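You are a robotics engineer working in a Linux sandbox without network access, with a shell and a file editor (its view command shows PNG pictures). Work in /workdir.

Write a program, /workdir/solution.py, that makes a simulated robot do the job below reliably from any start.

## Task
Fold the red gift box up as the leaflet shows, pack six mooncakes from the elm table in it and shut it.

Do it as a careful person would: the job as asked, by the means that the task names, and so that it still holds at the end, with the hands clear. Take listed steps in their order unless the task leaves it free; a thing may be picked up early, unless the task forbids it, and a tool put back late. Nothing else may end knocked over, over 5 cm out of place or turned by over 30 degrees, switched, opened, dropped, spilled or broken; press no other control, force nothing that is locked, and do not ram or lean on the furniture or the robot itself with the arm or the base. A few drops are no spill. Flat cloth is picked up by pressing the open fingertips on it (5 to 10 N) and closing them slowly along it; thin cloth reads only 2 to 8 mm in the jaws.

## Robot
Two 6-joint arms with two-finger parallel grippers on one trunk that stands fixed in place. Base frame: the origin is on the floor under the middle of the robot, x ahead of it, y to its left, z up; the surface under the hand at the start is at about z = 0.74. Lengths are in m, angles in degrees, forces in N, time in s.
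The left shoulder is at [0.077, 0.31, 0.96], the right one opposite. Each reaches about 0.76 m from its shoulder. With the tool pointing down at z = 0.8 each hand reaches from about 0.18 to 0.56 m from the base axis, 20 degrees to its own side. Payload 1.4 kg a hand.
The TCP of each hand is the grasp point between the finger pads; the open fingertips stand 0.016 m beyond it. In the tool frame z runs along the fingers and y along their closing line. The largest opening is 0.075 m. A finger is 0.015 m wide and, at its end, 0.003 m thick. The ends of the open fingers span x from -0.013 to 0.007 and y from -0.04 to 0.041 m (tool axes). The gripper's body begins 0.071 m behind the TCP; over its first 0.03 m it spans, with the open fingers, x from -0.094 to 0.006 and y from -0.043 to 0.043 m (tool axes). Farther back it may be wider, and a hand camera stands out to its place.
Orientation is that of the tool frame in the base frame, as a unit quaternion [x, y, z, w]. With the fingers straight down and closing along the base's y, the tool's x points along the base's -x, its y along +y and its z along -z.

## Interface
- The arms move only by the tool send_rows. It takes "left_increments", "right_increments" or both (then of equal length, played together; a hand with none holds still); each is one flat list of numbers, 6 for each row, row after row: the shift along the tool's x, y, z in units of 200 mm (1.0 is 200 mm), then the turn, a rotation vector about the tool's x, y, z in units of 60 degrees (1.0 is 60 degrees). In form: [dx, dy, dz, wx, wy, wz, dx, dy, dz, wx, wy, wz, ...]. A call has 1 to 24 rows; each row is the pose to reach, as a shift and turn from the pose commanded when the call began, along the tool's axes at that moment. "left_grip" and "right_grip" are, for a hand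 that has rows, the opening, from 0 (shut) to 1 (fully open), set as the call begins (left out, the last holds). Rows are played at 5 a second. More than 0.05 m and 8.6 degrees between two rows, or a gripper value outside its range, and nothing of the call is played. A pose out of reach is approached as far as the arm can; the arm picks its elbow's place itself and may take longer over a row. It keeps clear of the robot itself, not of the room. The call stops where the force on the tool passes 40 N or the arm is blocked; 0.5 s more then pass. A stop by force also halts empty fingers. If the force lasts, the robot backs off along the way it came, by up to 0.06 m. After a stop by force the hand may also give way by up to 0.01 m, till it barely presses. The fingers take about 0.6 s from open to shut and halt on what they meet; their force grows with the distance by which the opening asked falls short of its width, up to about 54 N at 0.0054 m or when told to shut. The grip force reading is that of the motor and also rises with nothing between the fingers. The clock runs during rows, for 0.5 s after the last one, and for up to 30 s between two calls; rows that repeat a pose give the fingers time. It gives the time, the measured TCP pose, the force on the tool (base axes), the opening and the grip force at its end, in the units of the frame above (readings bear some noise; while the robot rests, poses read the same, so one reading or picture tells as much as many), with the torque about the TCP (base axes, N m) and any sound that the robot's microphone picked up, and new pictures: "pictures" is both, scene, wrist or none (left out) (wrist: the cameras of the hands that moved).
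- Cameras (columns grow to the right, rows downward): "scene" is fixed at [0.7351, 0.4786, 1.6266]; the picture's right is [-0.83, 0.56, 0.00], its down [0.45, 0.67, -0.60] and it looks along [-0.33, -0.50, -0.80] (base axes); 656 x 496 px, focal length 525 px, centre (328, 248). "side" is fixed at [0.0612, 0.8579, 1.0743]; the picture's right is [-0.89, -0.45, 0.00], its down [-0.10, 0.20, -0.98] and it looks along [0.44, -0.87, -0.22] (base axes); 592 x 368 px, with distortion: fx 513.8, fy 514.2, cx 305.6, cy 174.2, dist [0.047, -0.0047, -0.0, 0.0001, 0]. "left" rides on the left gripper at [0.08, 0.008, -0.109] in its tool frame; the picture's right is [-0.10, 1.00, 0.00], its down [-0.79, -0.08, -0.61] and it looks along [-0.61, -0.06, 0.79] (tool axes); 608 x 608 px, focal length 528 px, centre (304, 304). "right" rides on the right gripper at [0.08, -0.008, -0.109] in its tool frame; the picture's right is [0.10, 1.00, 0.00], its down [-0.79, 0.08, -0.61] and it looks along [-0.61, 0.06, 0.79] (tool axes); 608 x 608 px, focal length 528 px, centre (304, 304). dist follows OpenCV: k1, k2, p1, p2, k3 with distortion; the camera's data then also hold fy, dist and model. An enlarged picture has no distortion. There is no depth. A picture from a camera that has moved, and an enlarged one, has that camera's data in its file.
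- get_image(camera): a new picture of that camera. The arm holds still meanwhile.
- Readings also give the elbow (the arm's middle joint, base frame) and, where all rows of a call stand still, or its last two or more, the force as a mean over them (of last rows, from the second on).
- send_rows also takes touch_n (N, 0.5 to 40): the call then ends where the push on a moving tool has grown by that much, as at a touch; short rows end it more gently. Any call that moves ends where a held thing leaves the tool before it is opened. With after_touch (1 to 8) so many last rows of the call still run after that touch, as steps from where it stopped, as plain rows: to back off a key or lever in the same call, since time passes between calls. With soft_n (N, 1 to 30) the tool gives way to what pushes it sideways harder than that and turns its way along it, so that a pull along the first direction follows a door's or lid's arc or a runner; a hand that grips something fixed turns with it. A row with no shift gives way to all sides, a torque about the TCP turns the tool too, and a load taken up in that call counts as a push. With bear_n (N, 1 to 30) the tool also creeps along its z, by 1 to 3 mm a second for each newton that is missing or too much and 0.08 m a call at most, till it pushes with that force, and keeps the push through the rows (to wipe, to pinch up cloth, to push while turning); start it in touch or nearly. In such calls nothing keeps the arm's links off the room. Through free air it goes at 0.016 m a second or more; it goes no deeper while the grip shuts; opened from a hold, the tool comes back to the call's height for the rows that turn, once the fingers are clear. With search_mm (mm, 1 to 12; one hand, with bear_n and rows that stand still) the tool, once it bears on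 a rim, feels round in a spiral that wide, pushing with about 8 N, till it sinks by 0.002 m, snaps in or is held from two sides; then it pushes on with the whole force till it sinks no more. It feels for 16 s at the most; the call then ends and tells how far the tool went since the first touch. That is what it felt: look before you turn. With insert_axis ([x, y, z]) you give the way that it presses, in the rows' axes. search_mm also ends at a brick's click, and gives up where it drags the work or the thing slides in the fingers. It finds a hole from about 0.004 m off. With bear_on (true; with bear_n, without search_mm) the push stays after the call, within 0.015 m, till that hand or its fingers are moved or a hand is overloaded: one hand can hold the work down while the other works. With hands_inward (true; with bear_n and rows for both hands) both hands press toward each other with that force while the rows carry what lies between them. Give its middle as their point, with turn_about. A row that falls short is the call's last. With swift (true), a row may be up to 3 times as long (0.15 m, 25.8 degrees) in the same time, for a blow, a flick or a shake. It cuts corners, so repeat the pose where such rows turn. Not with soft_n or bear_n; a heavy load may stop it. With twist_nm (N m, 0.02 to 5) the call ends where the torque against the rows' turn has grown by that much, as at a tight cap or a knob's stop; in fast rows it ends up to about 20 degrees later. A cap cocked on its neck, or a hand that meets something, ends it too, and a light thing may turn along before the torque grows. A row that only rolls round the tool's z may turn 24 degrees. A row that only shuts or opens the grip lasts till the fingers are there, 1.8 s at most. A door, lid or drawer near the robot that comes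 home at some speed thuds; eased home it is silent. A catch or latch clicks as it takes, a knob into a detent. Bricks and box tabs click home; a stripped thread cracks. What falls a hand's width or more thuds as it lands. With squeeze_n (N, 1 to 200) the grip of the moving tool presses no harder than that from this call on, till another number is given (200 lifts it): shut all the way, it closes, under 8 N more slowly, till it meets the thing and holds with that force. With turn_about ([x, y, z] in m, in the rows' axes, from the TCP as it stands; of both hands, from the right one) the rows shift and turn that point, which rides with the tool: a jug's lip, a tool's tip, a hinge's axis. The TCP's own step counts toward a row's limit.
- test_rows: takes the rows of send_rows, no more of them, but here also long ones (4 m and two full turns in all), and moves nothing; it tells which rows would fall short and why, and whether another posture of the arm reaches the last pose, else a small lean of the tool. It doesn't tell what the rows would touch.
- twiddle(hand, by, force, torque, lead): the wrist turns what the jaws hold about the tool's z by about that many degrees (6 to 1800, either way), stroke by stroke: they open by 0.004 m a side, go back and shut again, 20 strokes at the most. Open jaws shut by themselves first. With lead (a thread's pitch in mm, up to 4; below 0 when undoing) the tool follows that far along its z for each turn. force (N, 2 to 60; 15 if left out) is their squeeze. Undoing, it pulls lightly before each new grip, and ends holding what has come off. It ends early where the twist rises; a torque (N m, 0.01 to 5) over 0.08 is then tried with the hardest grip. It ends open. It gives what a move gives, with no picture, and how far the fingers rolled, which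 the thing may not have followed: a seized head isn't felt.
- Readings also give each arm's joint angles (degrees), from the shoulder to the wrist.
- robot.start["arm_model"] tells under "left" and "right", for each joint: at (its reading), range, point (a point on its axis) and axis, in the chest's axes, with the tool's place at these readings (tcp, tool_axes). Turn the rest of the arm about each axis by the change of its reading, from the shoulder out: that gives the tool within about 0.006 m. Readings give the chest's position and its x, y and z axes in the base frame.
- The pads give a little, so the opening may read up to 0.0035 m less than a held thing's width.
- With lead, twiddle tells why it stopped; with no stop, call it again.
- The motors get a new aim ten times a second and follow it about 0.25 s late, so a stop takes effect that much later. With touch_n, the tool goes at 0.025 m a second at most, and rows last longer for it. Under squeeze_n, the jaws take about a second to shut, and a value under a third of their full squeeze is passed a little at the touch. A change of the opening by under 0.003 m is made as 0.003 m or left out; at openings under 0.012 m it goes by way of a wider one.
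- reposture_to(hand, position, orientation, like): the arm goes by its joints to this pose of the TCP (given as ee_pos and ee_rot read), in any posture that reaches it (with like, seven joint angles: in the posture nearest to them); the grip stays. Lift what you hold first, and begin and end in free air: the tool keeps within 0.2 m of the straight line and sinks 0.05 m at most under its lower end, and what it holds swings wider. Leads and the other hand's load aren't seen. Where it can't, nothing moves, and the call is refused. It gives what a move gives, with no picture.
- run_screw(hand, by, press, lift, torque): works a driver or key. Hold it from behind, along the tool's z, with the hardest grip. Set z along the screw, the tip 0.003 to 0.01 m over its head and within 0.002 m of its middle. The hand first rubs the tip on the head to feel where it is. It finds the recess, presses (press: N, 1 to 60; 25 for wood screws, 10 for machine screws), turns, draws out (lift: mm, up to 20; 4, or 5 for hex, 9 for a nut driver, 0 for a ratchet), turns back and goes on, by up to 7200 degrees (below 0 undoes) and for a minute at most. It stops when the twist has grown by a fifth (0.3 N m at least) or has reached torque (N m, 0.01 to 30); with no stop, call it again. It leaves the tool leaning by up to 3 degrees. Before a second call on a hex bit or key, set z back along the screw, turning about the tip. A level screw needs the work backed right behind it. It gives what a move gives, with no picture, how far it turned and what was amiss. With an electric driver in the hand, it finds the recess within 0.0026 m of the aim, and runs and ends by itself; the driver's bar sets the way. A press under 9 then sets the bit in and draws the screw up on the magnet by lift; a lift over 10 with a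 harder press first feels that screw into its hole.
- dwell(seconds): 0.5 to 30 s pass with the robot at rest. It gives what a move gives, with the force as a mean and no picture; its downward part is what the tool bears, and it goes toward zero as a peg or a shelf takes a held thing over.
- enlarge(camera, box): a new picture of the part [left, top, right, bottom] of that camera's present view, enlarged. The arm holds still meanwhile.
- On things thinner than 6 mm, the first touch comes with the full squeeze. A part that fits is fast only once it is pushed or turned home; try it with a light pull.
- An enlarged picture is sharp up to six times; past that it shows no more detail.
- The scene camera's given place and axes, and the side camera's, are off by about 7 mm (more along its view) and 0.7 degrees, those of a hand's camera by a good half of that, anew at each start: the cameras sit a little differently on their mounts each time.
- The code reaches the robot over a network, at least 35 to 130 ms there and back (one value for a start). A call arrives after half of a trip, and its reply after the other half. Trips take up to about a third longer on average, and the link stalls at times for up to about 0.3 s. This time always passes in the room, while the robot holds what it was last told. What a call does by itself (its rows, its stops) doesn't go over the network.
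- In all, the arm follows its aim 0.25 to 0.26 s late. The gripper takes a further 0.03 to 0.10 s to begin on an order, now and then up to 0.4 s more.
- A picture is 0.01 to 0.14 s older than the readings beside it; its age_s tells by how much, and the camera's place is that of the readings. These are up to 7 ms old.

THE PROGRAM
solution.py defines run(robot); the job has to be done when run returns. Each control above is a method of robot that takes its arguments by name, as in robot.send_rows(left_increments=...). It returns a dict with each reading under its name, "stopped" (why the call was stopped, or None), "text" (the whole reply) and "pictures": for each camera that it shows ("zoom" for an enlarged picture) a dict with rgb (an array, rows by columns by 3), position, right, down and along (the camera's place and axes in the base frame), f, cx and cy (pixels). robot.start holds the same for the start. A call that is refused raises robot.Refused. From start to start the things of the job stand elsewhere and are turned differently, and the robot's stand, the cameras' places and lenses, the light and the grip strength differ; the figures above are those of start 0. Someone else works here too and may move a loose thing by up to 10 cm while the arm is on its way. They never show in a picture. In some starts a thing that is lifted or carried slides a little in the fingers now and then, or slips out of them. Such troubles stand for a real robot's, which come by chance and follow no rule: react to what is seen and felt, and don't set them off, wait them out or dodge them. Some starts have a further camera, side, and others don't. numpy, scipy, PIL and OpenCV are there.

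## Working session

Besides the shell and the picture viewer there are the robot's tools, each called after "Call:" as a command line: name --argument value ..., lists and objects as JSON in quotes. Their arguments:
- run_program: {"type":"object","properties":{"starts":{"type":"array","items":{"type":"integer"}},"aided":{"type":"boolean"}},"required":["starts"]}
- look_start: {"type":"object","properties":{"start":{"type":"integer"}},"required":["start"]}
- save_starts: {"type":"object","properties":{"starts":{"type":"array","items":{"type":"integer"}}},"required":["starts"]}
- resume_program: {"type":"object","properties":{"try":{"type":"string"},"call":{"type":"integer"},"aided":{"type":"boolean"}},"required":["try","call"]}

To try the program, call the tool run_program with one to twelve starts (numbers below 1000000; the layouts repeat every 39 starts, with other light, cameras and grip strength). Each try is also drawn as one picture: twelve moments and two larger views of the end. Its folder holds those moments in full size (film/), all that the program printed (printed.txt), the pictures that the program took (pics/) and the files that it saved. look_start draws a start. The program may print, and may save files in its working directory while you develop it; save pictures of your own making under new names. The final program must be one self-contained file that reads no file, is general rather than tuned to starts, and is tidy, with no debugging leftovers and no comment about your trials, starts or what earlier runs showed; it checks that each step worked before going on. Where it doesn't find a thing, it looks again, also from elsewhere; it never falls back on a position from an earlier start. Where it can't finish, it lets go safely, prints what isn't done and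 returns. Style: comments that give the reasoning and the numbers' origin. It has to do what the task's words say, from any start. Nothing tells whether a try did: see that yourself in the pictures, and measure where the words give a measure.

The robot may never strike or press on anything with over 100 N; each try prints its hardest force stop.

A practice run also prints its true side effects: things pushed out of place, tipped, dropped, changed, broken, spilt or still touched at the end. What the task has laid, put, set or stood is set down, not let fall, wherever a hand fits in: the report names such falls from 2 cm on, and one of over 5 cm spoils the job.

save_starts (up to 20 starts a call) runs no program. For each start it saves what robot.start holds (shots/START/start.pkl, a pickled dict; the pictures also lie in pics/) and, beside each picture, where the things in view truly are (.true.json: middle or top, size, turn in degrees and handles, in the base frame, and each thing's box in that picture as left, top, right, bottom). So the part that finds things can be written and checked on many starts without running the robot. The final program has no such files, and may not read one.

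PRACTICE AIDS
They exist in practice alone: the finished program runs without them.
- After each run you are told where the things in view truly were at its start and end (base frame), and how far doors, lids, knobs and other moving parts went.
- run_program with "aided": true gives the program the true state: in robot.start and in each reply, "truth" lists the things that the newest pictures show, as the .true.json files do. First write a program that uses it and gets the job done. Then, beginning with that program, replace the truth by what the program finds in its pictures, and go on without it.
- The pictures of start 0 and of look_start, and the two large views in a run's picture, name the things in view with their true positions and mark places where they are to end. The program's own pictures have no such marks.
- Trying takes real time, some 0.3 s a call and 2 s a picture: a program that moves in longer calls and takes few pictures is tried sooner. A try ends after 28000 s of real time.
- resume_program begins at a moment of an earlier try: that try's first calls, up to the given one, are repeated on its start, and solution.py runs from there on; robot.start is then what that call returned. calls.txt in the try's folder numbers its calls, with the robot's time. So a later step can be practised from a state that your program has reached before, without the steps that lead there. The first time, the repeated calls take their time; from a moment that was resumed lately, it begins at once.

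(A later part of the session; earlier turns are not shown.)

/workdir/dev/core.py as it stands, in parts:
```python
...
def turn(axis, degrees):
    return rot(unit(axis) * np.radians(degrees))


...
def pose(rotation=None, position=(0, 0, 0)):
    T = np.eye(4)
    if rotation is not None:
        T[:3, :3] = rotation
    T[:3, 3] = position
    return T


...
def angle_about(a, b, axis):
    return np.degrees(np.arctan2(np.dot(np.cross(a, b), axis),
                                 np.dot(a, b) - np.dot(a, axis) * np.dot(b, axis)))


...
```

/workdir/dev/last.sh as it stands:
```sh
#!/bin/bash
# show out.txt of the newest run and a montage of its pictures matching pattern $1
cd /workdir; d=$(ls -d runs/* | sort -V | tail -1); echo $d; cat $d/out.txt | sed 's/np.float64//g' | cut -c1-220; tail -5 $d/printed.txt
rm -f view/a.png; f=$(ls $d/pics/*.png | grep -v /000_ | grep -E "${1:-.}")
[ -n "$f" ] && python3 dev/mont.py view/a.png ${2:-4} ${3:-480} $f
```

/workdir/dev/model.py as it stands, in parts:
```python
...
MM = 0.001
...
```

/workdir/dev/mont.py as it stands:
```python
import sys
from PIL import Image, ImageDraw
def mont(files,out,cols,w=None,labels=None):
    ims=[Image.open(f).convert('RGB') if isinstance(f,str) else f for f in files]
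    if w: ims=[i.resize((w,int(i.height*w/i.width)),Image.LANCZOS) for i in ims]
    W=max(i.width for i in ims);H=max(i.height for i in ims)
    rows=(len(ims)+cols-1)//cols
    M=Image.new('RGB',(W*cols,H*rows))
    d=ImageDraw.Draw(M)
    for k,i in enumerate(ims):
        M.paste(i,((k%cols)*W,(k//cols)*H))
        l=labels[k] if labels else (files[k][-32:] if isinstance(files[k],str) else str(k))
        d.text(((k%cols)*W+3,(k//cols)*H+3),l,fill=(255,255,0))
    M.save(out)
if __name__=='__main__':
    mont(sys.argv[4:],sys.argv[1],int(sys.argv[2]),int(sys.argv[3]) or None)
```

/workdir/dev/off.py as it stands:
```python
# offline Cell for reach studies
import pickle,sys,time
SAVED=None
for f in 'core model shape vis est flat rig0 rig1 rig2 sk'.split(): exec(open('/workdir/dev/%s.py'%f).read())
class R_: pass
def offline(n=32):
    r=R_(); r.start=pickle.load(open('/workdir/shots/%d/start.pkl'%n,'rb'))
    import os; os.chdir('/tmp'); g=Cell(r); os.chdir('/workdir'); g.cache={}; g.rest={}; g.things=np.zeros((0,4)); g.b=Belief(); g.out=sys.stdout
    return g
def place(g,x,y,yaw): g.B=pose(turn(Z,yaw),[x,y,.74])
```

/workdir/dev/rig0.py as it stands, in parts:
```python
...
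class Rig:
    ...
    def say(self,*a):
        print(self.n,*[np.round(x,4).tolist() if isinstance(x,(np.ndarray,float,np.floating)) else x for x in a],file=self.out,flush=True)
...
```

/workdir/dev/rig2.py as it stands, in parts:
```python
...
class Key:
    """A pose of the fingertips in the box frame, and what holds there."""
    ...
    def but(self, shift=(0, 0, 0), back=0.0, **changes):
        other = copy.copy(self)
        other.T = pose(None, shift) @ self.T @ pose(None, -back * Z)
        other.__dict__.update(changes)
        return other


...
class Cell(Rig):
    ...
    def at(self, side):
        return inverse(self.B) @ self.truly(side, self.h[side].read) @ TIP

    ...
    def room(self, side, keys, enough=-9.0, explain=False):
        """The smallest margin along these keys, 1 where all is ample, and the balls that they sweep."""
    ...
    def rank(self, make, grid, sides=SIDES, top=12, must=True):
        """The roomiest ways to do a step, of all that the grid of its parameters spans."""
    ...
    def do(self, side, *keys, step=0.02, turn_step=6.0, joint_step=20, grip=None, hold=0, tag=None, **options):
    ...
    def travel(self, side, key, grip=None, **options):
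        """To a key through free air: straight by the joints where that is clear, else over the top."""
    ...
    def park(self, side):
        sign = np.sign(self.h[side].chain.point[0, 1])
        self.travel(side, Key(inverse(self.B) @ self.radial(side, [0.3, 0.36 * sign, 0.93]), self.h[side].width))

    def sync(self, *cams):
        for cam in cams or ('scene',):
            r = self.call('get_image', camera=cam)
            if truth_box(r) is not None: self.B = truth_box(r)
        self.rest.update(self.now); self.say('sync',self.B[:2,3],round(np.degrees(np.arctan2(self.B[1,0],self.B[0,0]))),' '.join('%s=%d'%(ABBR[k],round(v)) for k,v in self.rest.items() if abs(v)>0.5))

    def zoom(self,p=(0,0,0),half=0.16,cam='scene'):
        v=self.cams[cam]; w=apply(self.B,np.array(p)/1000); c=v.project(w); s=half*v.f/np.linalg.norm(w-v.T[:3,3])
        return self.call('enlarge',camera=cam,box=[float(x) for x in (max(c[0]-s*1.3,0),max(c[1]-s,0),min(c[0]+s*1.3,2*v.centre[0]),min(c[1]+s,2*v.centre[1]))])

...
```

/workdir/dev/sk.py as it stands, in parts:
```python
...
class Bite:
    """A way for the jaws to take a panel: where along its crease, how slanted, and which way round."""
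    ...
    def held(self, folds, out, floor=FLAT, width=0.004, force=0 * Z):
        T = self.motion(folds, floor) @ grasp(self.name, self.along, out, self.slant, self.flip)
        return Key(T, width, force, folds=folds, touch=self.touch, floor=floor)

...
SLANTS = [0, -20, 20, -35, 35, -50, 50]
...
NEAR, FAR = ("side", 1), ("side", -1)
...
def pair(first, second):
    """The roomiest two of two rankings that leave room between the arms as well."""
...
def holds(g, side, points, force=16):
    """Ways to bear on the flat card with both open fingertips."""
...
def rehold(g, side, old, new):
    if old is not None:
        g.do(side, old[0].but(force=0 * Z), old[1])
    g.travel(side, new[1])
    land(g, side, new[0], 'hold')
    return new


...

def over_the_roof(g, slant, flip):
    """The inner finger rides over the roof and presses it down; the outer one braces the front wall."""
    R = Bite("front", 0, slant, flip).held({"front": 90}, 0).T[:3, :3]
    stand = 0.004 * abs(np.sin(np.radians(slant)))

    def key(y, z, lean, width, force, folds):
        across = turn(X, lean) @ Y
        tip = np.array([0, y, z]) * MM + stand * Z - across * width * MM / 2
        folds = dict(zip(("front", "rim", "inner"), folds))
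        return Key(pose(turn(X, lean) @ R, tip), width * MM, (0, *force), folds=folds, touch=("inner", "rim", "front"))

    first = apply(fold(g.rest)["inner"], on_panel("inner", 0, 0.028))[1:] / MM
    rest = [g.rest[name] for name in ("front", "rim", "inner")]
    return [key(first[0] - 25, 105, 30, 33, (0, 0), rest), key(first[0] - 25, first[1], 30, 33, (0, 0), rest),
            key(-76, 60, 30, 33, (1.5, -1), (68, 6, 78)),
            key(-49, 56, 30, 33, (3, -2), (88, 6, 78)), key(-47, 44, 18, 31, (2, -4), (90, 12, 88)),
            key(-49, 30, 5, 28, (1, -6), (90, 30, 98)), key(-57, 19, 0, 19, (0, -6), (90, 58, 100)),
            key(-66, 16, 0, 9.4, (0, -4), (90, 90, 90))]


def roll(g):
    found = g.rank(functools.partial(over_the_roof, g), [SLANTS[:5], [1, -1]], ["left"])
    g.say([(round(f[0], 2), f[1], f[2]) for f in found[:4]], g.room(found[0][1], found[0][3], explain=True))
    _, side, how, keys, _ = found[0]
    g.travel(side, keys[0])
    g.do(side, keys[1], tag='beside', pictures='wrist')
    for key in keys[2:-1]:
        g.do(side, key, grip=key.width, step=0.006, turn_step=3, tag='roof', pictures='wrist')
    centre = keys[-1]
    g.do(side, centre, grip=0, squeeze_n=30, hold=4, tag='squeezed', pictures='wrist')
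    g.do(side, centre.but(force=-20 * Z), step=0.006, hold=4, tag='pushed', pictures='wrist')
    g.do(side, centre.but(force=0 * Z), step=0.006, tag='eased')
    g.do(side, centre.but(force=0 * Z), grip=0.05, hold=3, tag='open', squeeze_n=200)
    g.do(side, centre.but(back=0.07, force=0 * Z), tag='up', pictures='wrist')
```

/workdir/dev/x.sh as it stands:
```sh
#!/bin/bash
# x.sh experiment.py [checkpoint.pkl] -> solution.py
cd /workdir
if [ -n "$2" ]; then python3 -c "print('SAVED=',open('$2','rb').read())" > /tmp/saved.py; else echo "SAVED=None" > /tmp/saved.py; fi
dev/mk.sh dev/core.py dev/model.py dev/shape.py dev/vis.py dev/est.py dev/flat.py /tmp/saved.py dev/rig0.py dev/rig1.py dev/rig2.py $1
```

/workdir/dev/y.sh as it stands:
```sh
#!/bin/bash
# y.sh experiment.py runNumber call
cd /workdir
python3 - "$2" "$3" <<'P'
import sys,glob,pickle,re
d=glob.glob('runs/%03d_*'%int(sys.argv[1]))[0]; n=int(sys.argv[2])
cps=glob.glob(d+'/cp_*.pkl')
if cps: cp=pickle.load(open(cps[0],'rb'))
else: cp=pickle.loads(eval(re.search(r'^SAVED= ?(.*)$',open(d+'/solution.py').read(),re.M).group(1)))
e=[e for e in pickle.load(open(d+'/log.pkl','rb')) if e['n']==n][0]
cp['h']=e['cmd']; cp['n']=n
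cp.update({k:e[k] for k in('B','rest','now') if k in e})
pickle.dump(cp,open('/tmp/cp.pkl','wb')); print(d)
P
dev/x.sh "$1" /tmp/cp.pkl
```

Call:
resume_program --try "056_start32" --call 92 --aided true

```text
start 32: the program ran to its end; ended at 314 s after 27 calls; force stops 0; side effects: cake box lid is still touched; picture: runs/059_start32/film.png
truly, at the start (base frame, m): red gift box middle [0.422, 0.037, 0.741], turned -179.0 degrees; mooncake middle [0.487, -0.297, 0.753], turned -10.0 degrees; red gift box inside top [0.422, 0.035, 0.743], turned -179.0 degrees; mooncake middle [0.638, -0.2, 0.753], turned 44.0 degrees; mooncake middle [0.501, 0.286, 0.753], turned -73.0 degrees; mooncake middle [0.642, 0.145, 0.753], turned 20.0 degrees; mooncake middle [0.407, -0.313, 0.753], turned -39.0 degrees; mooncake middle [0.353, 0.274, 0.753], turned -104.0 degrees; red gift box right lid wing middle [0.317, -0.152, 0.741], turned to 0.0 degrees (shut 90.0, open 0.0); red gift box right back ear middle [0.306, -0.059, 0.741], turned to 0.0 degrees (shut 90.0, open 0.0); red gift box lid middle [0.425, -0.147, 0.741], turned to 0.0 degrees (shut 90.0, open 0.0); red gift box back wall middle [0.423, -0.058, 0.741], turned to -0.0 degrees (shut 90.0, open 0.0); red gift box right side middle [0.305, 0.035, 0.741], turned to 0.0 degrees (shut 90.0, open 0.0); red gift box lid flap middle [0.426, -0.233, 0.741], turned to 0.0 degrees (shut 90.0, open 0.0); green lead middle [0.393, 0.445, 0.742]; wide green plug middle [0.372, 0.559, 0.744], turned -107.0 degrees
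truly, at the end (base frame, m): red gift box middle [0.44, 0.026, 0.742], turned -179.0 degrees; mooncake middle [0.487, -0.297, 0.753], turned -10.0 degrees; red gift box inside top [0.44, 0.025, 0.743], turned -179.0 degrees; mooncake middle [0.638, -0.2, 0.753], turned 44.0 degrees; mooncake middle [0.501, 0.286, 0.753], turned -73.0 degrees; mooncake middle [0.642, 0.145, 0.753], turned 20.0 degrees; mooncake middle [0.407, -0.313, 0.753], turned -39.0 degrees; mooncake middle [0.353, 0.274, 0.753], turned -104.0 degrees; red gift box lid middle [0.442, -0.158, 0.741], turned to 0.6 degrees (shut 90.0, open 0.0); red gift box lid flap middle [0.443, -0.243, 0.741], turned to 0.1 degrees (shut 90.0, open 0.0); red gift box back wall middle [0.441, -0.069, 0.742], turned to -0.8 degrees (shut 90.0, open 0.0); red gift box left lid wing middle [0.549, -0.16, 0.742], turned to 1.4 degrees (shut 90.0, open 0.0); red gift box right lid wing middle [0.334, -0.162, 0.741], turned to 0.1 degrees (shut 90.0, open 0.0); red gift box left back ear middle [0.518, -0.049, 0.766], turned to 76.1 degrees (shut 90.0, open 0.0); red gift box right back ear middle [0.362, -0.051, 0.766], turned to 74.9 degrees (shut 90.0, open 0.0); red gift box left side middle [0.54, 0.027, 0.762], turned to 79.4 degrees (shut 90.0, open 0.0)
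truly, parts that move: red gift box right lid wing turns from 90 (shut) to 0 (open) degrees: 0 at the start, 0 to 0.1 on the way, 0.1 at the end; red gift box right back ear turns from 90 (shut) to 0 (open) degrees: 0 at the start, 0 to 75 on the way, 74.9 at the end; red gift box lid turns from 90 (shut) to 0 (open) degrees: 0 at the start, 0 to 1.9 on the way, 0.6 at the end; red gift box back wall turns from 90 (shut) to 0 (open) degrees: -0 at the start, -0.8 to 3.8 on the way, -0.8 at the end; red gift box right side turns from 90 (shut) to 0 (open) degrees: 0 at the start, 0 to 0 on the way, 0 at the end; red gift box lid flap turns from 90 (shut) to 0 (open) degrees: 0 at the start, 0 to 0.1 on the way, 0.1 at the end; red gift box inner wall turns from 90 (shut) to 0 (open) degrees: 5.5 at the start, 5.5 to 122.1 on the way, 71.8 at the end; red gift box wall top turns from 90 (shut) to 0 (open) degrees: 7 at the start, 1.4 to 14.9 on the way, 1.5 at the end
```

```bash
cd /workdir; dev/last.sh "left|zoom" 4 400
```

```text
runs/059_start32
92 [((1.98), ('joints', 0)), ((2.11), (('front ear', 1), 0)), ((2.34), ('joints', 0)), ((0.41), ('joints', 0))]
92 ((0.9353589730428928), 'right', [(0, 0.19), 30, 60, 0]) -0.015
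95 hold r err [1, -1, -1] F [0, 0, -16] w 60 0 box [-1, 4] 0 (1, 1) fw=62 iw=7 lfe=80 rfe=79 wt=7
96 low l err [7, 5, -6] F [-1, -2, -2] w 2 60 box [-1, 4] 0 (1, 0) fw=40 iw=42 lfe=78 rfe=75 wt=15
97 over l err [8, -5, -12] F [-1, 1, -2] w 2 60 box [-1, 4] 0 (1, 0) fw=1 iw=121 lfe=78 rfe=75 wt=10
98 held l err [8, -5, -12] F [0, 1, -2] w 2 60 box [-1, 4] 0 (1, 0) fw=1 iw=122 lfe=78 rfe=75 wt=9
99 high l err [6, -16, 5] F [-1, 5, 0] w 2 60 box [-2, 5] 0 (9, 6) bw=4 fw=57 iw=80 lfe=78 lid=2 rfe=77 wt=4
101 eased l err [6, -7, -9] F [0, 1, 3] w 2 60 box [-2, 5] 0 (3, 2) bw=2 fw=40 iw=79 lfe=78 rfe=75 wt=3
104 sync [0.44, 0.026] -179 rbe=75 rs=74 rfe=75 fw=28 wt=2 iw=72 lfe=78 ls=75 llw=1 lbe=76
104 [(1.2, 'left', [0, -1]), ((1.17), 'left', [20, -1]), ((1.1), 'left', [35, -1])] ((2.25), (('front ear', -1), 7))
106 beside l err [2, -1, 0] F [0, 0, 0] w 33 0 box [0, 0] 0 (1, 0) fw=28 iw=72 llw=1 wt=2
107 roof l err [4, -4, -5] F [0, 2, 0] w 33 0 box [0, 0] 0 (1, 0) fw=49 iw=94 lfe=78 rfe=75 wt=4
108 roof l err [3, -16, 4] F [-1, 8, -7] w 33 1 box [0, 0] 0 (1, 0) fw=58 iw=92 lfe=78 rfe=77 wt=5
109 roof l err [3, -13, 11] F [-1, 6, -10] w 30 1 box [0, 0] 0 (1, 0) fw=64 iw=94 lfe=81 rfe=83 wt=5
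110 roof l err [3, -4, 20] F [-1, 3, -14] w 28 0 box [0, 0] 0 (0, 0) fw=76 iw=93 lfe=92 rfe=100 wt=5
111 roof l err [3, -1, 29] F [-1, 1, -17] w 19 1 box [0, 0] 0 (0, 0) fw=82 iw=92 lfe=96 rfe=106 wt=5
112 squeezed l err [2, 7, 32] F [-1, 0, -16] w 0 46 box [0, 0] 0 (0, 0) fw=77 iw=95 lfe=90 rfe=100 wt=5
113 pushed l err [3, 17, 23] F [-2, 0, -28] w 0 47 box [0, 0] 0 (0, 0) fw=92 iw=94 lfe=113 rfe=124 wt=7
114 eased l err [1, 17, 28] F [-1, -1, -10] w 0 46 box [0, 0] 0 (0, 0) fw=91 iw=95 lfe=96 rfe=122 wt=7
115 open l err [1, 30, 32] F [-2, -3, -10] w 50 0 box [0, 0] 0 (1, 0) bw=-1 fw=78 iw=102 lfe=87 lid=1 rfe=96 wt=7
116 up l err [6, 1, -7] F [-1, -1, 3] w 50 0 box [0, 0] 0 (1, 0) bw=-1 fw=48 iw=72 lfe=78 lid=1 rfe=76 wt=2
118 sync [0.44, 0.026] -179 rbe=75 lid=1 bw=-1 rs=74 rfe=76 fw=48 wt=2 iw=72 lfe=78 ls=79 llw=1 lbe=76
119 real 135 cpu 3
119 checkpoint end call 119
```

View /workdir/view/a.png

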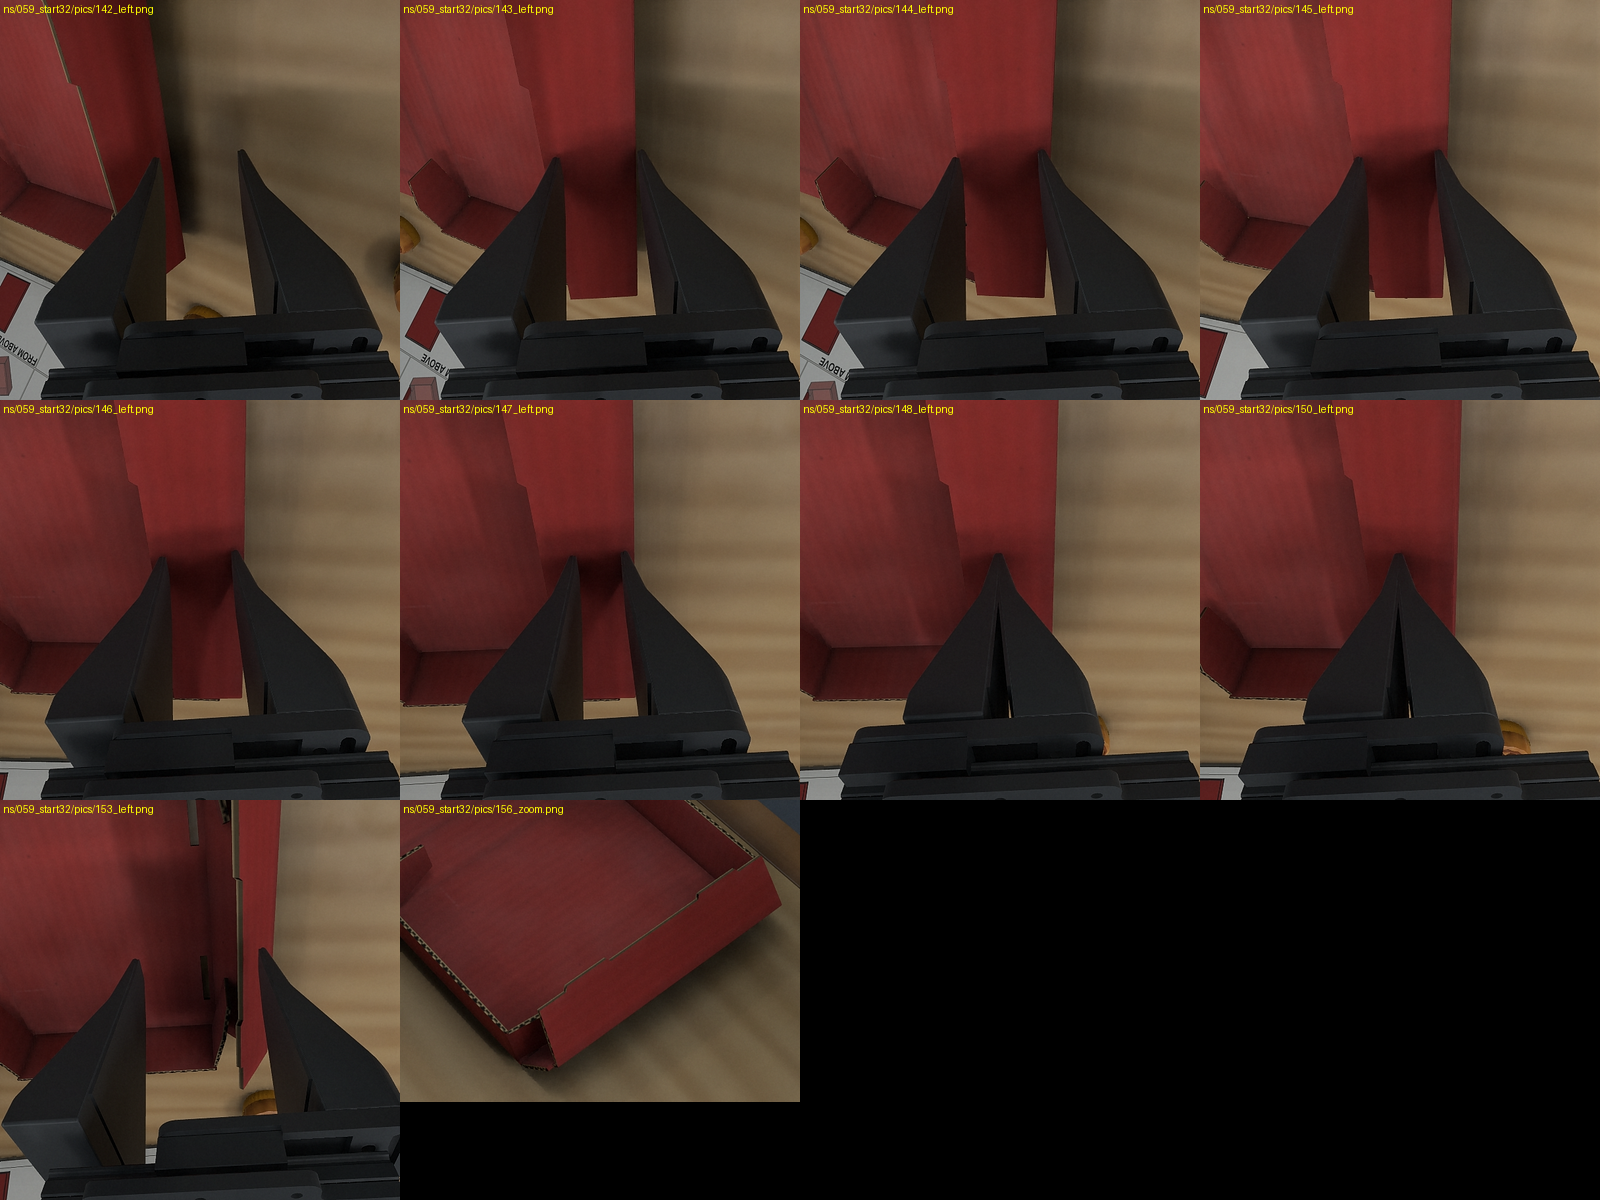

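```bash
cd /workdir
python3 - <<'P'
s=open('/workdir/dev/sk.py').read()
a=s.index('def over_the_roof'); 
s=s[:a]+'''def over_the_roof(g, slant, flip):
    """The outer finger pushes the front wall upright; the inner one rides on the roof and presses it down."""
    R = Bite("front", 0, slant, flip).held({"front": 90}, 0).T[:3, :3]
    stand = 0.004 * abs(np.sin(np.radians(slant)))

    def key(outer, across, force, folds):
        outer, across = np.array([0, *outer]) * MM, np.array([0, *across]) * MM
        T = pose(turn(X, angle_about(Y, across, X)) @ R, outer + across / 2 + stand * Z)
        return Key(T, np.linalg.norm(across), (0, *force), folds=dict(zip(("front", "rim", "inner"), folds)),
                   touch=("inner", "rim", "front"))

    rest = [g.rest[name] for name in ("front", "rim", "inner")]
    return [key((-160, 65), (24, 33), (0, 0), rest), key((-160, 22), (24, 33), (0, 0), rest),
            key((-97, 23), (24, 33), (2, 0), (50, 4, 92)), key((-85, 25), (24, 33), (5, 0), (70, 4, 85)),
            key((-76, 26), (24, 33), (6, 0), (90, 4, 72)), key((-76, 25), (27, 20), (3, -3), (90, 10, 88)),
            key((-76, 23), (26, 8), (2, -4), (90, 30, 98)), key((-76, 20), (18, 0), (1, -4), (90, 58, 100)),
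            key((-75.4, 17), (9.4, 0), (0, -4), (90, 90, 90))]


def roll(g, hold):
    found = g.rank(functools.partial(over_the_roof, g), [SLANTS[:5], [1, -1]], ["left"])
    g.say([(round(f[0], 2), f[1], f[2]) for f in found[:4]], g.room(found[0][1], found[0][3], explain=True))
    score, way, floor = pair(found, holds(g, "right", [(0, 0.03), (0, 0.05)], 22))
    g.say(score, way[:3], floor[:3])
    rehold(g, "right", hold, floor[3])
    _, side, how, keys, _ = way
    g.travel(side, keys[0])
    g.do(side, keys[1], tag='beside', pictures='wrist')
    for key in keys[2:-1]:
        g.do(side, key, grip=key.width, step=0.006, turn_step=3, tag='roof', pictures='wrist', hold=15 * (key is keys[4]))
    centre = keys[-1]
    g.do(side, centre, grip=0, squeeze_n=30, hold=4, tag='squeezed', pictures='wrist')
    g.do(side, centre.but(force=-20 * Z), step=0.006, hold=4, tag='pushed', pictures='wrist')
    g.do(side, centre.but(force=0 * Z), step=0.006, tag='eased')
    g.do(side, centre.but(force=0 * Z), grip=0.05, hold=3, tag='open', squeeze_n=200)
    g.do(side, centre.but(back=0.07, force=0 * Z), tag='up', pictures='wrist')
'''
open('/workdir/dev/sk.py','w').write(s)
P
cat > dev/e32.py <<'E'
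def work(g):
    k = Key(g.at('right'), 0.06)
    roll(g, [k, k.but(.05*Z)])
    g.park('left')
    g.sync()
    g.zoom((0,-60,0),.1)
E
dev/y.sh "dev/sk.py dev/e32.py" 59 104
```

```text
runs/059_start32
```

Call:
resume_program --try "059_start32" --call 104 --aided true

```text
start 32: the program ran to its end; ended at 295 s after 3 calls; force stops 0; side effects: none; picture: runs/060_start32/film.png
truly, at the start (base frame, m): red gift box middle [0.422, 0.037, 0.741], turned -179.0 degrees; mooncake middle [0.487, -0.297, 0.753], turned -10.0 degrees; red gift box inside top [0.422, 0.035, 0.743], turned -179.0 degrees; mooncake middle [0.638, -0.2, 0.753], turned 44.0 degrees; mooncake middle [0.501, 0.286, 0.753], turned -73.0 degrees; mooncake middle [0.642, 0.145, 0.753], turned 20.0 degrees; mooncake middle [0.407, -0.313, 0.753], turned -39.0 degrees; mooncake middle [0.353, 0.274, 0.753], turned -104.0 degrees; red gift box right lid wing middle [0.317, -0.152, 0.741], turned to 0.0 degrees (shut 90.0, open 0.0); red gift box right back ear middle [0.306, -0.059, 0.741], turned to 0.0 degrees (shut 90.0, open 0.0); red gift box lid middle [0.425, -0.147, 0.741], turned to 0.0 degrees (shut 90.0, open 0.0); red gift box back wall middle [0.423, -0.058, 0.741], turned to -0.0 degrees (shut 90.0, open 0.0); red gift box right side middle [0.305, 0.035, 0.741], turned to 0.0 degrees (shut 90.0, open 0.0); red gift box lid flap middle [0.426, -0.233, 0.741], turned to 0.0 degrees (shut 90.0, open 0.0); green lead middle [0.393, 0.445, 0.742]; wide green plug middle [0.372, 0.559, 0.744], turned -107.0 degrees
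truly, at the end (base frame, m): red gift box middle [0.44, 0.026, 0.742], turned -179.0 degrees; mooncake middle [0.487, -0.297, 0.753], turned -10.0 degrees; red gift box inside top [0.44, 0.025, 0.743], turned -179.0 degrees; mooncake middle [0.638, -0.2, 0.753], turned 44.0 degrees; mooncake middle [0.501, 0.286, 0.753], turned -73.0 degrees; mooncake middle [0.642, 0.145, 0.753], turned 20.0 degrees; mooncake middle [0.407, -0.313, 0.753], turned -39.0 degrees; mooncake middle [0.353, 0.274, 0.753], turned -104.0 degrees; red gift box right back ear middle [0.36, -0.051, 0.768], turned to 74.9 degrees (shut 90.0, open 0.0); red gift box back wall middle [0.441, -0.069, 0.742], turned to -0.0 degrees (shut 90.0, open 0.0); red gift box inner wall middle [0.438, 0.138, 0.784], turned to 71.7 degrees (shut 90.0, open 0.0); red gift box right front ear middle [0.36, 0.103, 0.768], turned to 75.4 degrees (shut 90.0, open 0.0); red gift box wall top middle [0.438, 0.14, 0.763], turned to 1.5 degrees (shut 90.0, open 0.0); red gift box front wall middle [0.439, 0.119, 0.751], turned to 28.4 degrees (shut 90.0, open 0.0); red gift box left back ear middle [0.521, -0.049, 0.767], turned to 76.1 degrees (shut 90.0, open 0.0); red gift box right side middle [0.337, 0.025, 0.761], turned to 72.8 degrees (shut 90.0, open 0.0)
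truly, parts that move: red gift box right lid wing turns from 90 (shut) to 0 (open) degrees: 0 at the start, 0 to 0 on the way, 0 at the end; red gift box right back ear turns from 90 (shut) to 0 (open) degrees: 0 at the start, 0 to 75 on the way, 74.9 at the end; red gift box lid turns from 90 (shut) to 0 (open) degrees: 0 at the start, 0 to 1.9 on the way, 0 at the end; red gift box back wall turns from 90 (shut) to 0 (open) degrees: -0 at the start, -0.1 to 3.8 on the way, -0 at the end; red gift box right side turns from 90 (shut) to 0 (open) degrees: 0 at the start, 0 to 72.8 on the way, 72.8 at the end; red gift box lid flap turns from 90 (shut) to 0 (open) degrees: 0 at the start, 0 to 0.1 on the way, 0.1 at the end; red gift box inner wall turns from 90 (shut) to 0 (open) degrees: 5.5 at the start, 5.5 to 122.1 on the way, 71.7 at the end; red gift box wall top turns from 90 (shut) to 0 (open) degrees: 7 at the start, 1.4 to 14.9 on the way, 1.5 at the end
```

```bash
cd /workdir; dev/last.sh "left|zoom" 4 400
```

```text
runs/060_start32
104 [((1.11), 'left', [20, -1]), ((0.97), 'left', [35, -1]), ((0.75), 'left', [0, -1])] ((1.11), ('things', 1))
104 0.5609 ((0.7532970164749877), 'left', [0, -1]) ((0.7547662161789451), 'right', [(0, 0.05), 30, 60, 180])
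105 TIGHT TRAVEL right -0.4688 (0, 0)
106 SHORT ['row 20 (row 20: the arm would meet the other arm; short by 0.004 m and 4.0 degrees)']
107 real 12 cpu 4
107 checkpoint end call 107
```

View /workdir/view/a.png

```text
The path /workdir/view/a.png does not exist. Please provide a valid path.
```

```bash
cd /workdir; python3 - <<'P'
s=open('/workdir/dev/sk.py').read()
s=s.replace('''    rehold(g, "right", hold, floor[3])
    _, side, how, keys, _ = way
    g.travel(side, keys[0])
''','''    _, side, how, keys, _ = way
    g.travel(side, keys[0])
    rehold(g, "right", hold, floor[3])
''')
open('/workdir/dev/sk.py','w').write(s)
P
dev/y.sh "dev/sk.py dev/e32.py" 59 104
```

```text
runs/059_start32
```

Call:
resume_program --try "059_start32" --call 104 --aided true

```text
start 32: the program ran to its end; ended at 332 s after 20 calls; force stops 0; side effects: cake box is still touched; picture: runs/061_start32/film.png
truly, at the start (base frame, m): red gift box middle [0.422, 0.037, 0.741], turned -179.0 degrees; mooncake middle [0.487, -0.297, 0.753], turned -10.0 degrees; red gift box inside top [0.422, 0.035, 0.743], turned -179.0 degrees; mooncake middle [0.638, -0.2, 0.753], turned 44.0 degrees; mooncake middle [0.501, 0.286, 0.753], turned -73.0 degrees; mooncake middle [0.642, 0.145, 0.753], turned 20.0 degrees; mooncake middle [0.407, -0.313, 0.753], turned -39.0 degrees; mooncake middle [0.353, 0.274, 0.753], turned -104.0 degrees; red gift box right lid wing middle [0.317, -0.152, 0.741], turned to 0.0 degrees (shut 90.0, open 0.0); red gift box right back ear middle [0.306, -0.059, 0.741], turned to 0.0 degrees (shut 90.0, open 0.0); red gift box lid middle [0.425, -0.147, 0.741], turned to 0.0 degrees (shut 90.0, open 0.0); red gift box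 back wall middle [0.423, -0.058, 0.741], turned to -0.0 degrees (shut 90.0, open 0.0); red gift box right side middle [0.305, 0.035, 0.741], turned to 0.0 degrees (shut 90.0, open 0.0); red gift box lid flap middle [0.426, -0.233, 0.741], turned to 0.0 degrees (shut 90.0, open 0.0); green lead middle [0.393, 0.445, 0.742]; wide green plug middle [0.372, 0.559, 0.744], turned -107.0 degrees
truly, at the end (base frame, m): red gift box middle [0.44, 0.027, 0.741], turned -179.0 degrees; mooncake middle [0.487, -0.297, 0.753], turned -10.0 degrees; red gift box inside top [0.44, 0.026, 0.743], turned -179.0 degrees; mooncake middle [0.638, -0.2, 0.753], turned 44.0 degrees; mooncake middle [0.501, 0.286, 0.753], turned -73.0 degrees; mooncake middle [0.642, 0.145, 0.753], turned 20.0 degrees; mooncake middle [0.407, -0.313, 0.753], turned -39.0 degrees; mooncake middle [0.353, 0.274, 0.753], turned -104.0 degrees; red gift box back wall middle [0.441, -0.067, 0.742], turned to 0.0 degrees (shut 90.0, open 0.0); red gift box left back ear middle [0.52, -0.048, 0.766], turned to 76.1 degrees (shut 90.0, open 0.0); red gift box right back ear middle [0.362, -0.05, 0.766], turned to 74.9 degrees (shut 90.0, open 0.0); red gift box left side middle [0.541, 0.028, 0.762], turned to 76.9 degrees (shut 90.0, open 0.0); red gift box right side middle [0.339, 0.026, 0.762], turned to 76.9 degrees (shut 90.0, open 0.0); red gift box lid middle [0.442, -0.157, 0.742], turned to -0.0 degrees (shut 90.0, open 0.0); red gift box front wall middle [0.439, 0.114, 0.758], turned to 51.6 degrees (shut 90.0, open 0.0); red gift box left front ear middle [0.516, 0.104, 0.767], turned to 78.1 degrees (shut 90.0, open 0.0)
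truly, parts that move: red gift box right lid wing turns from 90 (shut) to 0 (open) degrees: 0 at the start, 0 to 0 on the way, 0 at the end; red gift box right back ear turns from 90 (shut) to 0 (open) degrees: 0 at the start, 0 to 74.9 on the way, 74.9 at the end; red gift box lid turns from 90 (shut) to 0 (open) degrees: 0 at the start, 0 to 0 on the way, -0 at the end; red gift box back wall turns from 90 (shut) to 0 (open) degrees: -0 at the start, -0 to -0 on the way, 0 at the end; red gift box right side turns from 90 (shut) to 0 (open) degrees: 0 at the start, 0 to 76.9 on the way, 76.9 at the end; red gift box lid flap turns from 90 (shut) to 0 (open) degrees: 0 at the start, 0 to 0.1 on the way, 0.1 at the end; red gift box inner wall turns from 90 (shut) to 0 (open) degrees: 71.7 at the start, 69.1 to 94.5 on the way, 71.9 at the end; red gift box right front ear turns from 90 (shut) to 0 (open) degrees: 75.4 at the start, 75.4 to 100.9 on the way, 76.9 at the end
```

```bash
cd /workdir; dev/last.sh "left|zoom" 4 400
```

```text
runs/061_start32
104 [((1.11), 'left', [20, -1]), ((0.97), 'left', [35, -1]), ((0.75), 'left', [0, -1])] ((1.11), ('things', 1))
104 0.5609 ((0.7532970164749877), 'left', [0, -1]) ((0.7547662161789451), 'right', [(0, 0.05), 30, 60, 180])
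109 hold r err [2, 2, -4] F [0, 0, -22] w 60 0 box [-2, 3] 0 (0, 0) fw=27 iw=69 lbe=76 ls=75 rbe=75 rs=73 wt=1
110 beside l err [3, 0, -1] F [-1, 0, 0] w 41 0 box [-2, 3] 0 (0, 0) fw=27 iw=69 lbe=76 ls=75 rbe=75 rfe=75 wt=1
111 roof l err [3, -1, -1] F [0, 2, 0] w 41 0 box [-2, 3] 0 (0, 0) fw=50 iw=94 lbe=76 lfe=78 rbe=75 rfe=75 wt=5
112 roof l err [3, -1, 0] F [0, 5, -1] w 41 1 box [-2, 3] 0 (0, 0) fw=60 iw=92 lbe=76 lfe=79 rbe=75 rfe=78 wt=4
113 roof l err [2, -2, 0] F [-1, 7, -1] w 41 1 box [-2, 3] 0 (0, 0) fw=73 iw=83 lbe=76 lfe=84 rbe=75 rfe=84 wt=3
114 roof l err [2, 4, 4] F [-1, 2, -4] w 34 1 box [-2, 4] 0 (0, 0) fw=93 iw=80 lbe=76 lfe=101 rbe=75 rfe=101 wt=4
115 roof l err [2, 2, 16] F [-1, 3, -10] w 27 0 box [-2, 4] 0 (0, 0) fw=93 iw=83 lbe=76 lfe=100 rbe=75 rfe=101 wt=5
116 roof l err [1, 7, 26] F [-1, 1, -14] w 20 7 box [-2, 4] 0 (0, 0) fw=93 iw=87 lbe=76 lfe=100 rbe=75 rfe=100 wt=4
117 squeezed l err [1, 2, 31] F [-1, 1, -16] w 0 3 box [-2, 4] 0 (0, 0) fw=89 iw=88 lbe=76 lfe=89 rbe=75 rfe=89 wt=5
118 pushed l err [4, 1, 26] F [-1, 1, -30] w 0 3 box [-2, 4] 0 (0, 0) fw=89 iw=91 lbe=76 lfe=89 rbe=75 rfe=89 wt=5
119 eased l err [1, 1, 31] F [-1, 1, -12] w 0 3 box [-2, 4] 0 (0, 0) fw=89 iw=90 lbe=76 lfe=89 rbe=75 rfe=89 wt=5
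120 open l err [1, -7, 29] F [-1, 2, -11] w 50 0 box [-2, 4] 0 (0, 0) fw=91 iw=92 lbe=76 lfe=93 rbe=75 rfe=93 wt=6
121 up l err [1, -6, -8] F [0, 0, 3] w 50 0 box [-2, 4] 0 (0, 0) fw=52 iw=72 lbe=76 lfe=78 rbe=75 rfe=77 wt=1
123 sync [0.44, 0.027] -179 rbe=75 rs=77 rfe=77 fw=52 wt=1 iw=72 lfe=78 ls=77 llw=1 lbe=76
124 real 99 cpu 3
124 checkpoint end call 124
```

View /workdir/view/a.png

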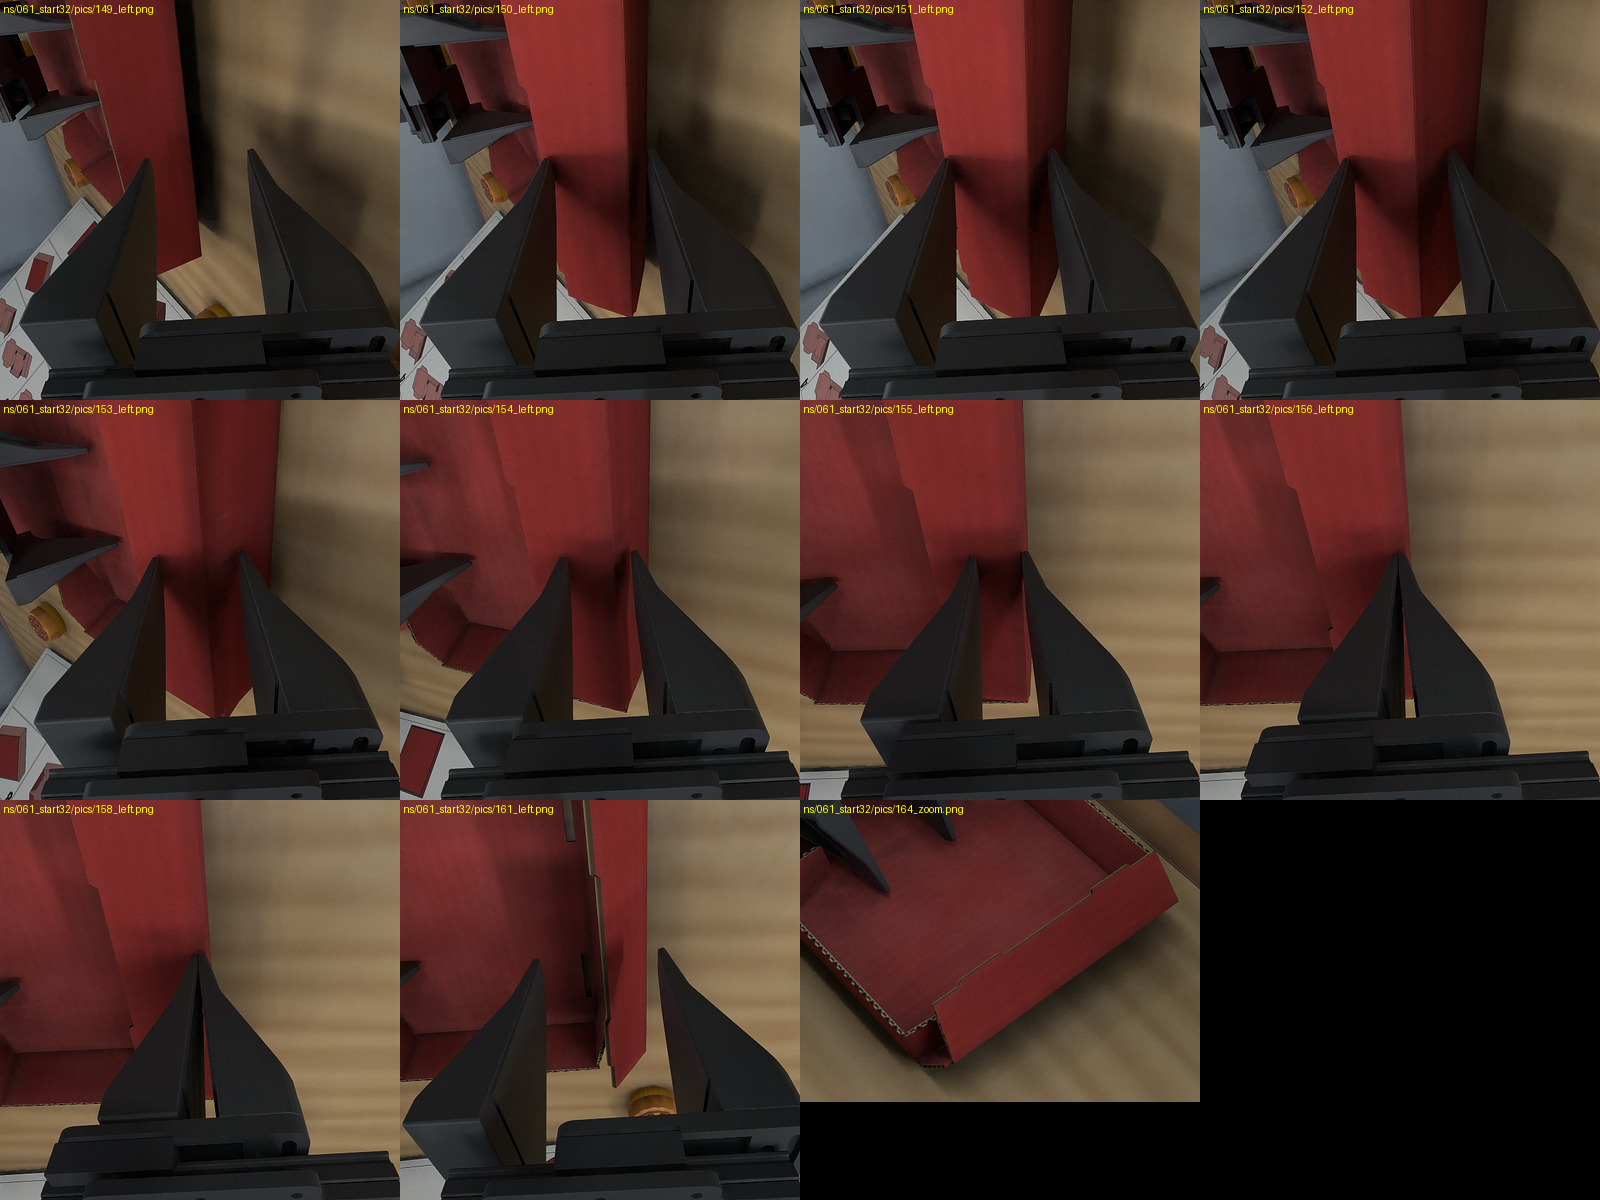

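```bash
cd /workdir
cat > /tmp/r1.py <<'E'
exec(open('/workdir/dev/off.py').read())
g=offline()
for yaw in (150,165,180,195,210):
    row=[]
    for x in (.36,.39,.42,.45):
        for y in (0,):
            place(g,x,y,yaw)
            out=[]
            for name in (NEAR,FAR):
                best=0
                for ang in (133,140,146,152):
                    def mk(*how):
                        b=Bite(name,*how); return [b.held({name:ang},0.022,force=-4*Z), b.held({name:90},0.022)]
                    f=g.rank(mk,[[0,-.03,.03],[-30,30] if name==NEAR else [0,-20,20,-35,35],[1,-1]],must=False)
                    if f and f[0][0]>0.3: best=ang; w=f[0][1][0]+str(f[0][2][1:])
                out.append('%d%s'%(best,w if best else ''))
            row.append('/'.join(out).replace(' ',''))
    print(yaw,row)
E
time python3 /tmp/r1.py
```

```text
150 ['152r[30,-1]/152l[0,1]', '152r[30,-1]/152r[0,1]', '152r[30,-1]/152r[-20,1]', '152r[30,-1]/152r[-20,1]']
165 ['152r[30,-1]/152l[0,-1]', '152r[30,-1]/152r[0,1]', '152r[30,-1]/152r[-20,1]', '146r[30,-1]/152r[-20,1]']
180 ['146l[-30,1]/152l[0,-1]', '140l[-30,1]/152l[20,-1]', '133l[-30,1]/152l[20,-1]', '0/152l[35,-1]']
195 ['152l[-30,1]/152l[0,-1]', '152l[-30,1]/152l[0,-1]', '152l[-30,1]/152l[20,-1]', '146l[-30,1]/152l[20,-1]']
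210 ['152l[-30,1]/152l[0,-1]', '152l[-30,1]/152l[0,-1]', '152l[-30,1]/152l[20,-1]', '152l[-30,1]/152l[20,-1]']
real	0m29.973s
user	0m29.790s
sys	0m0.212s
```

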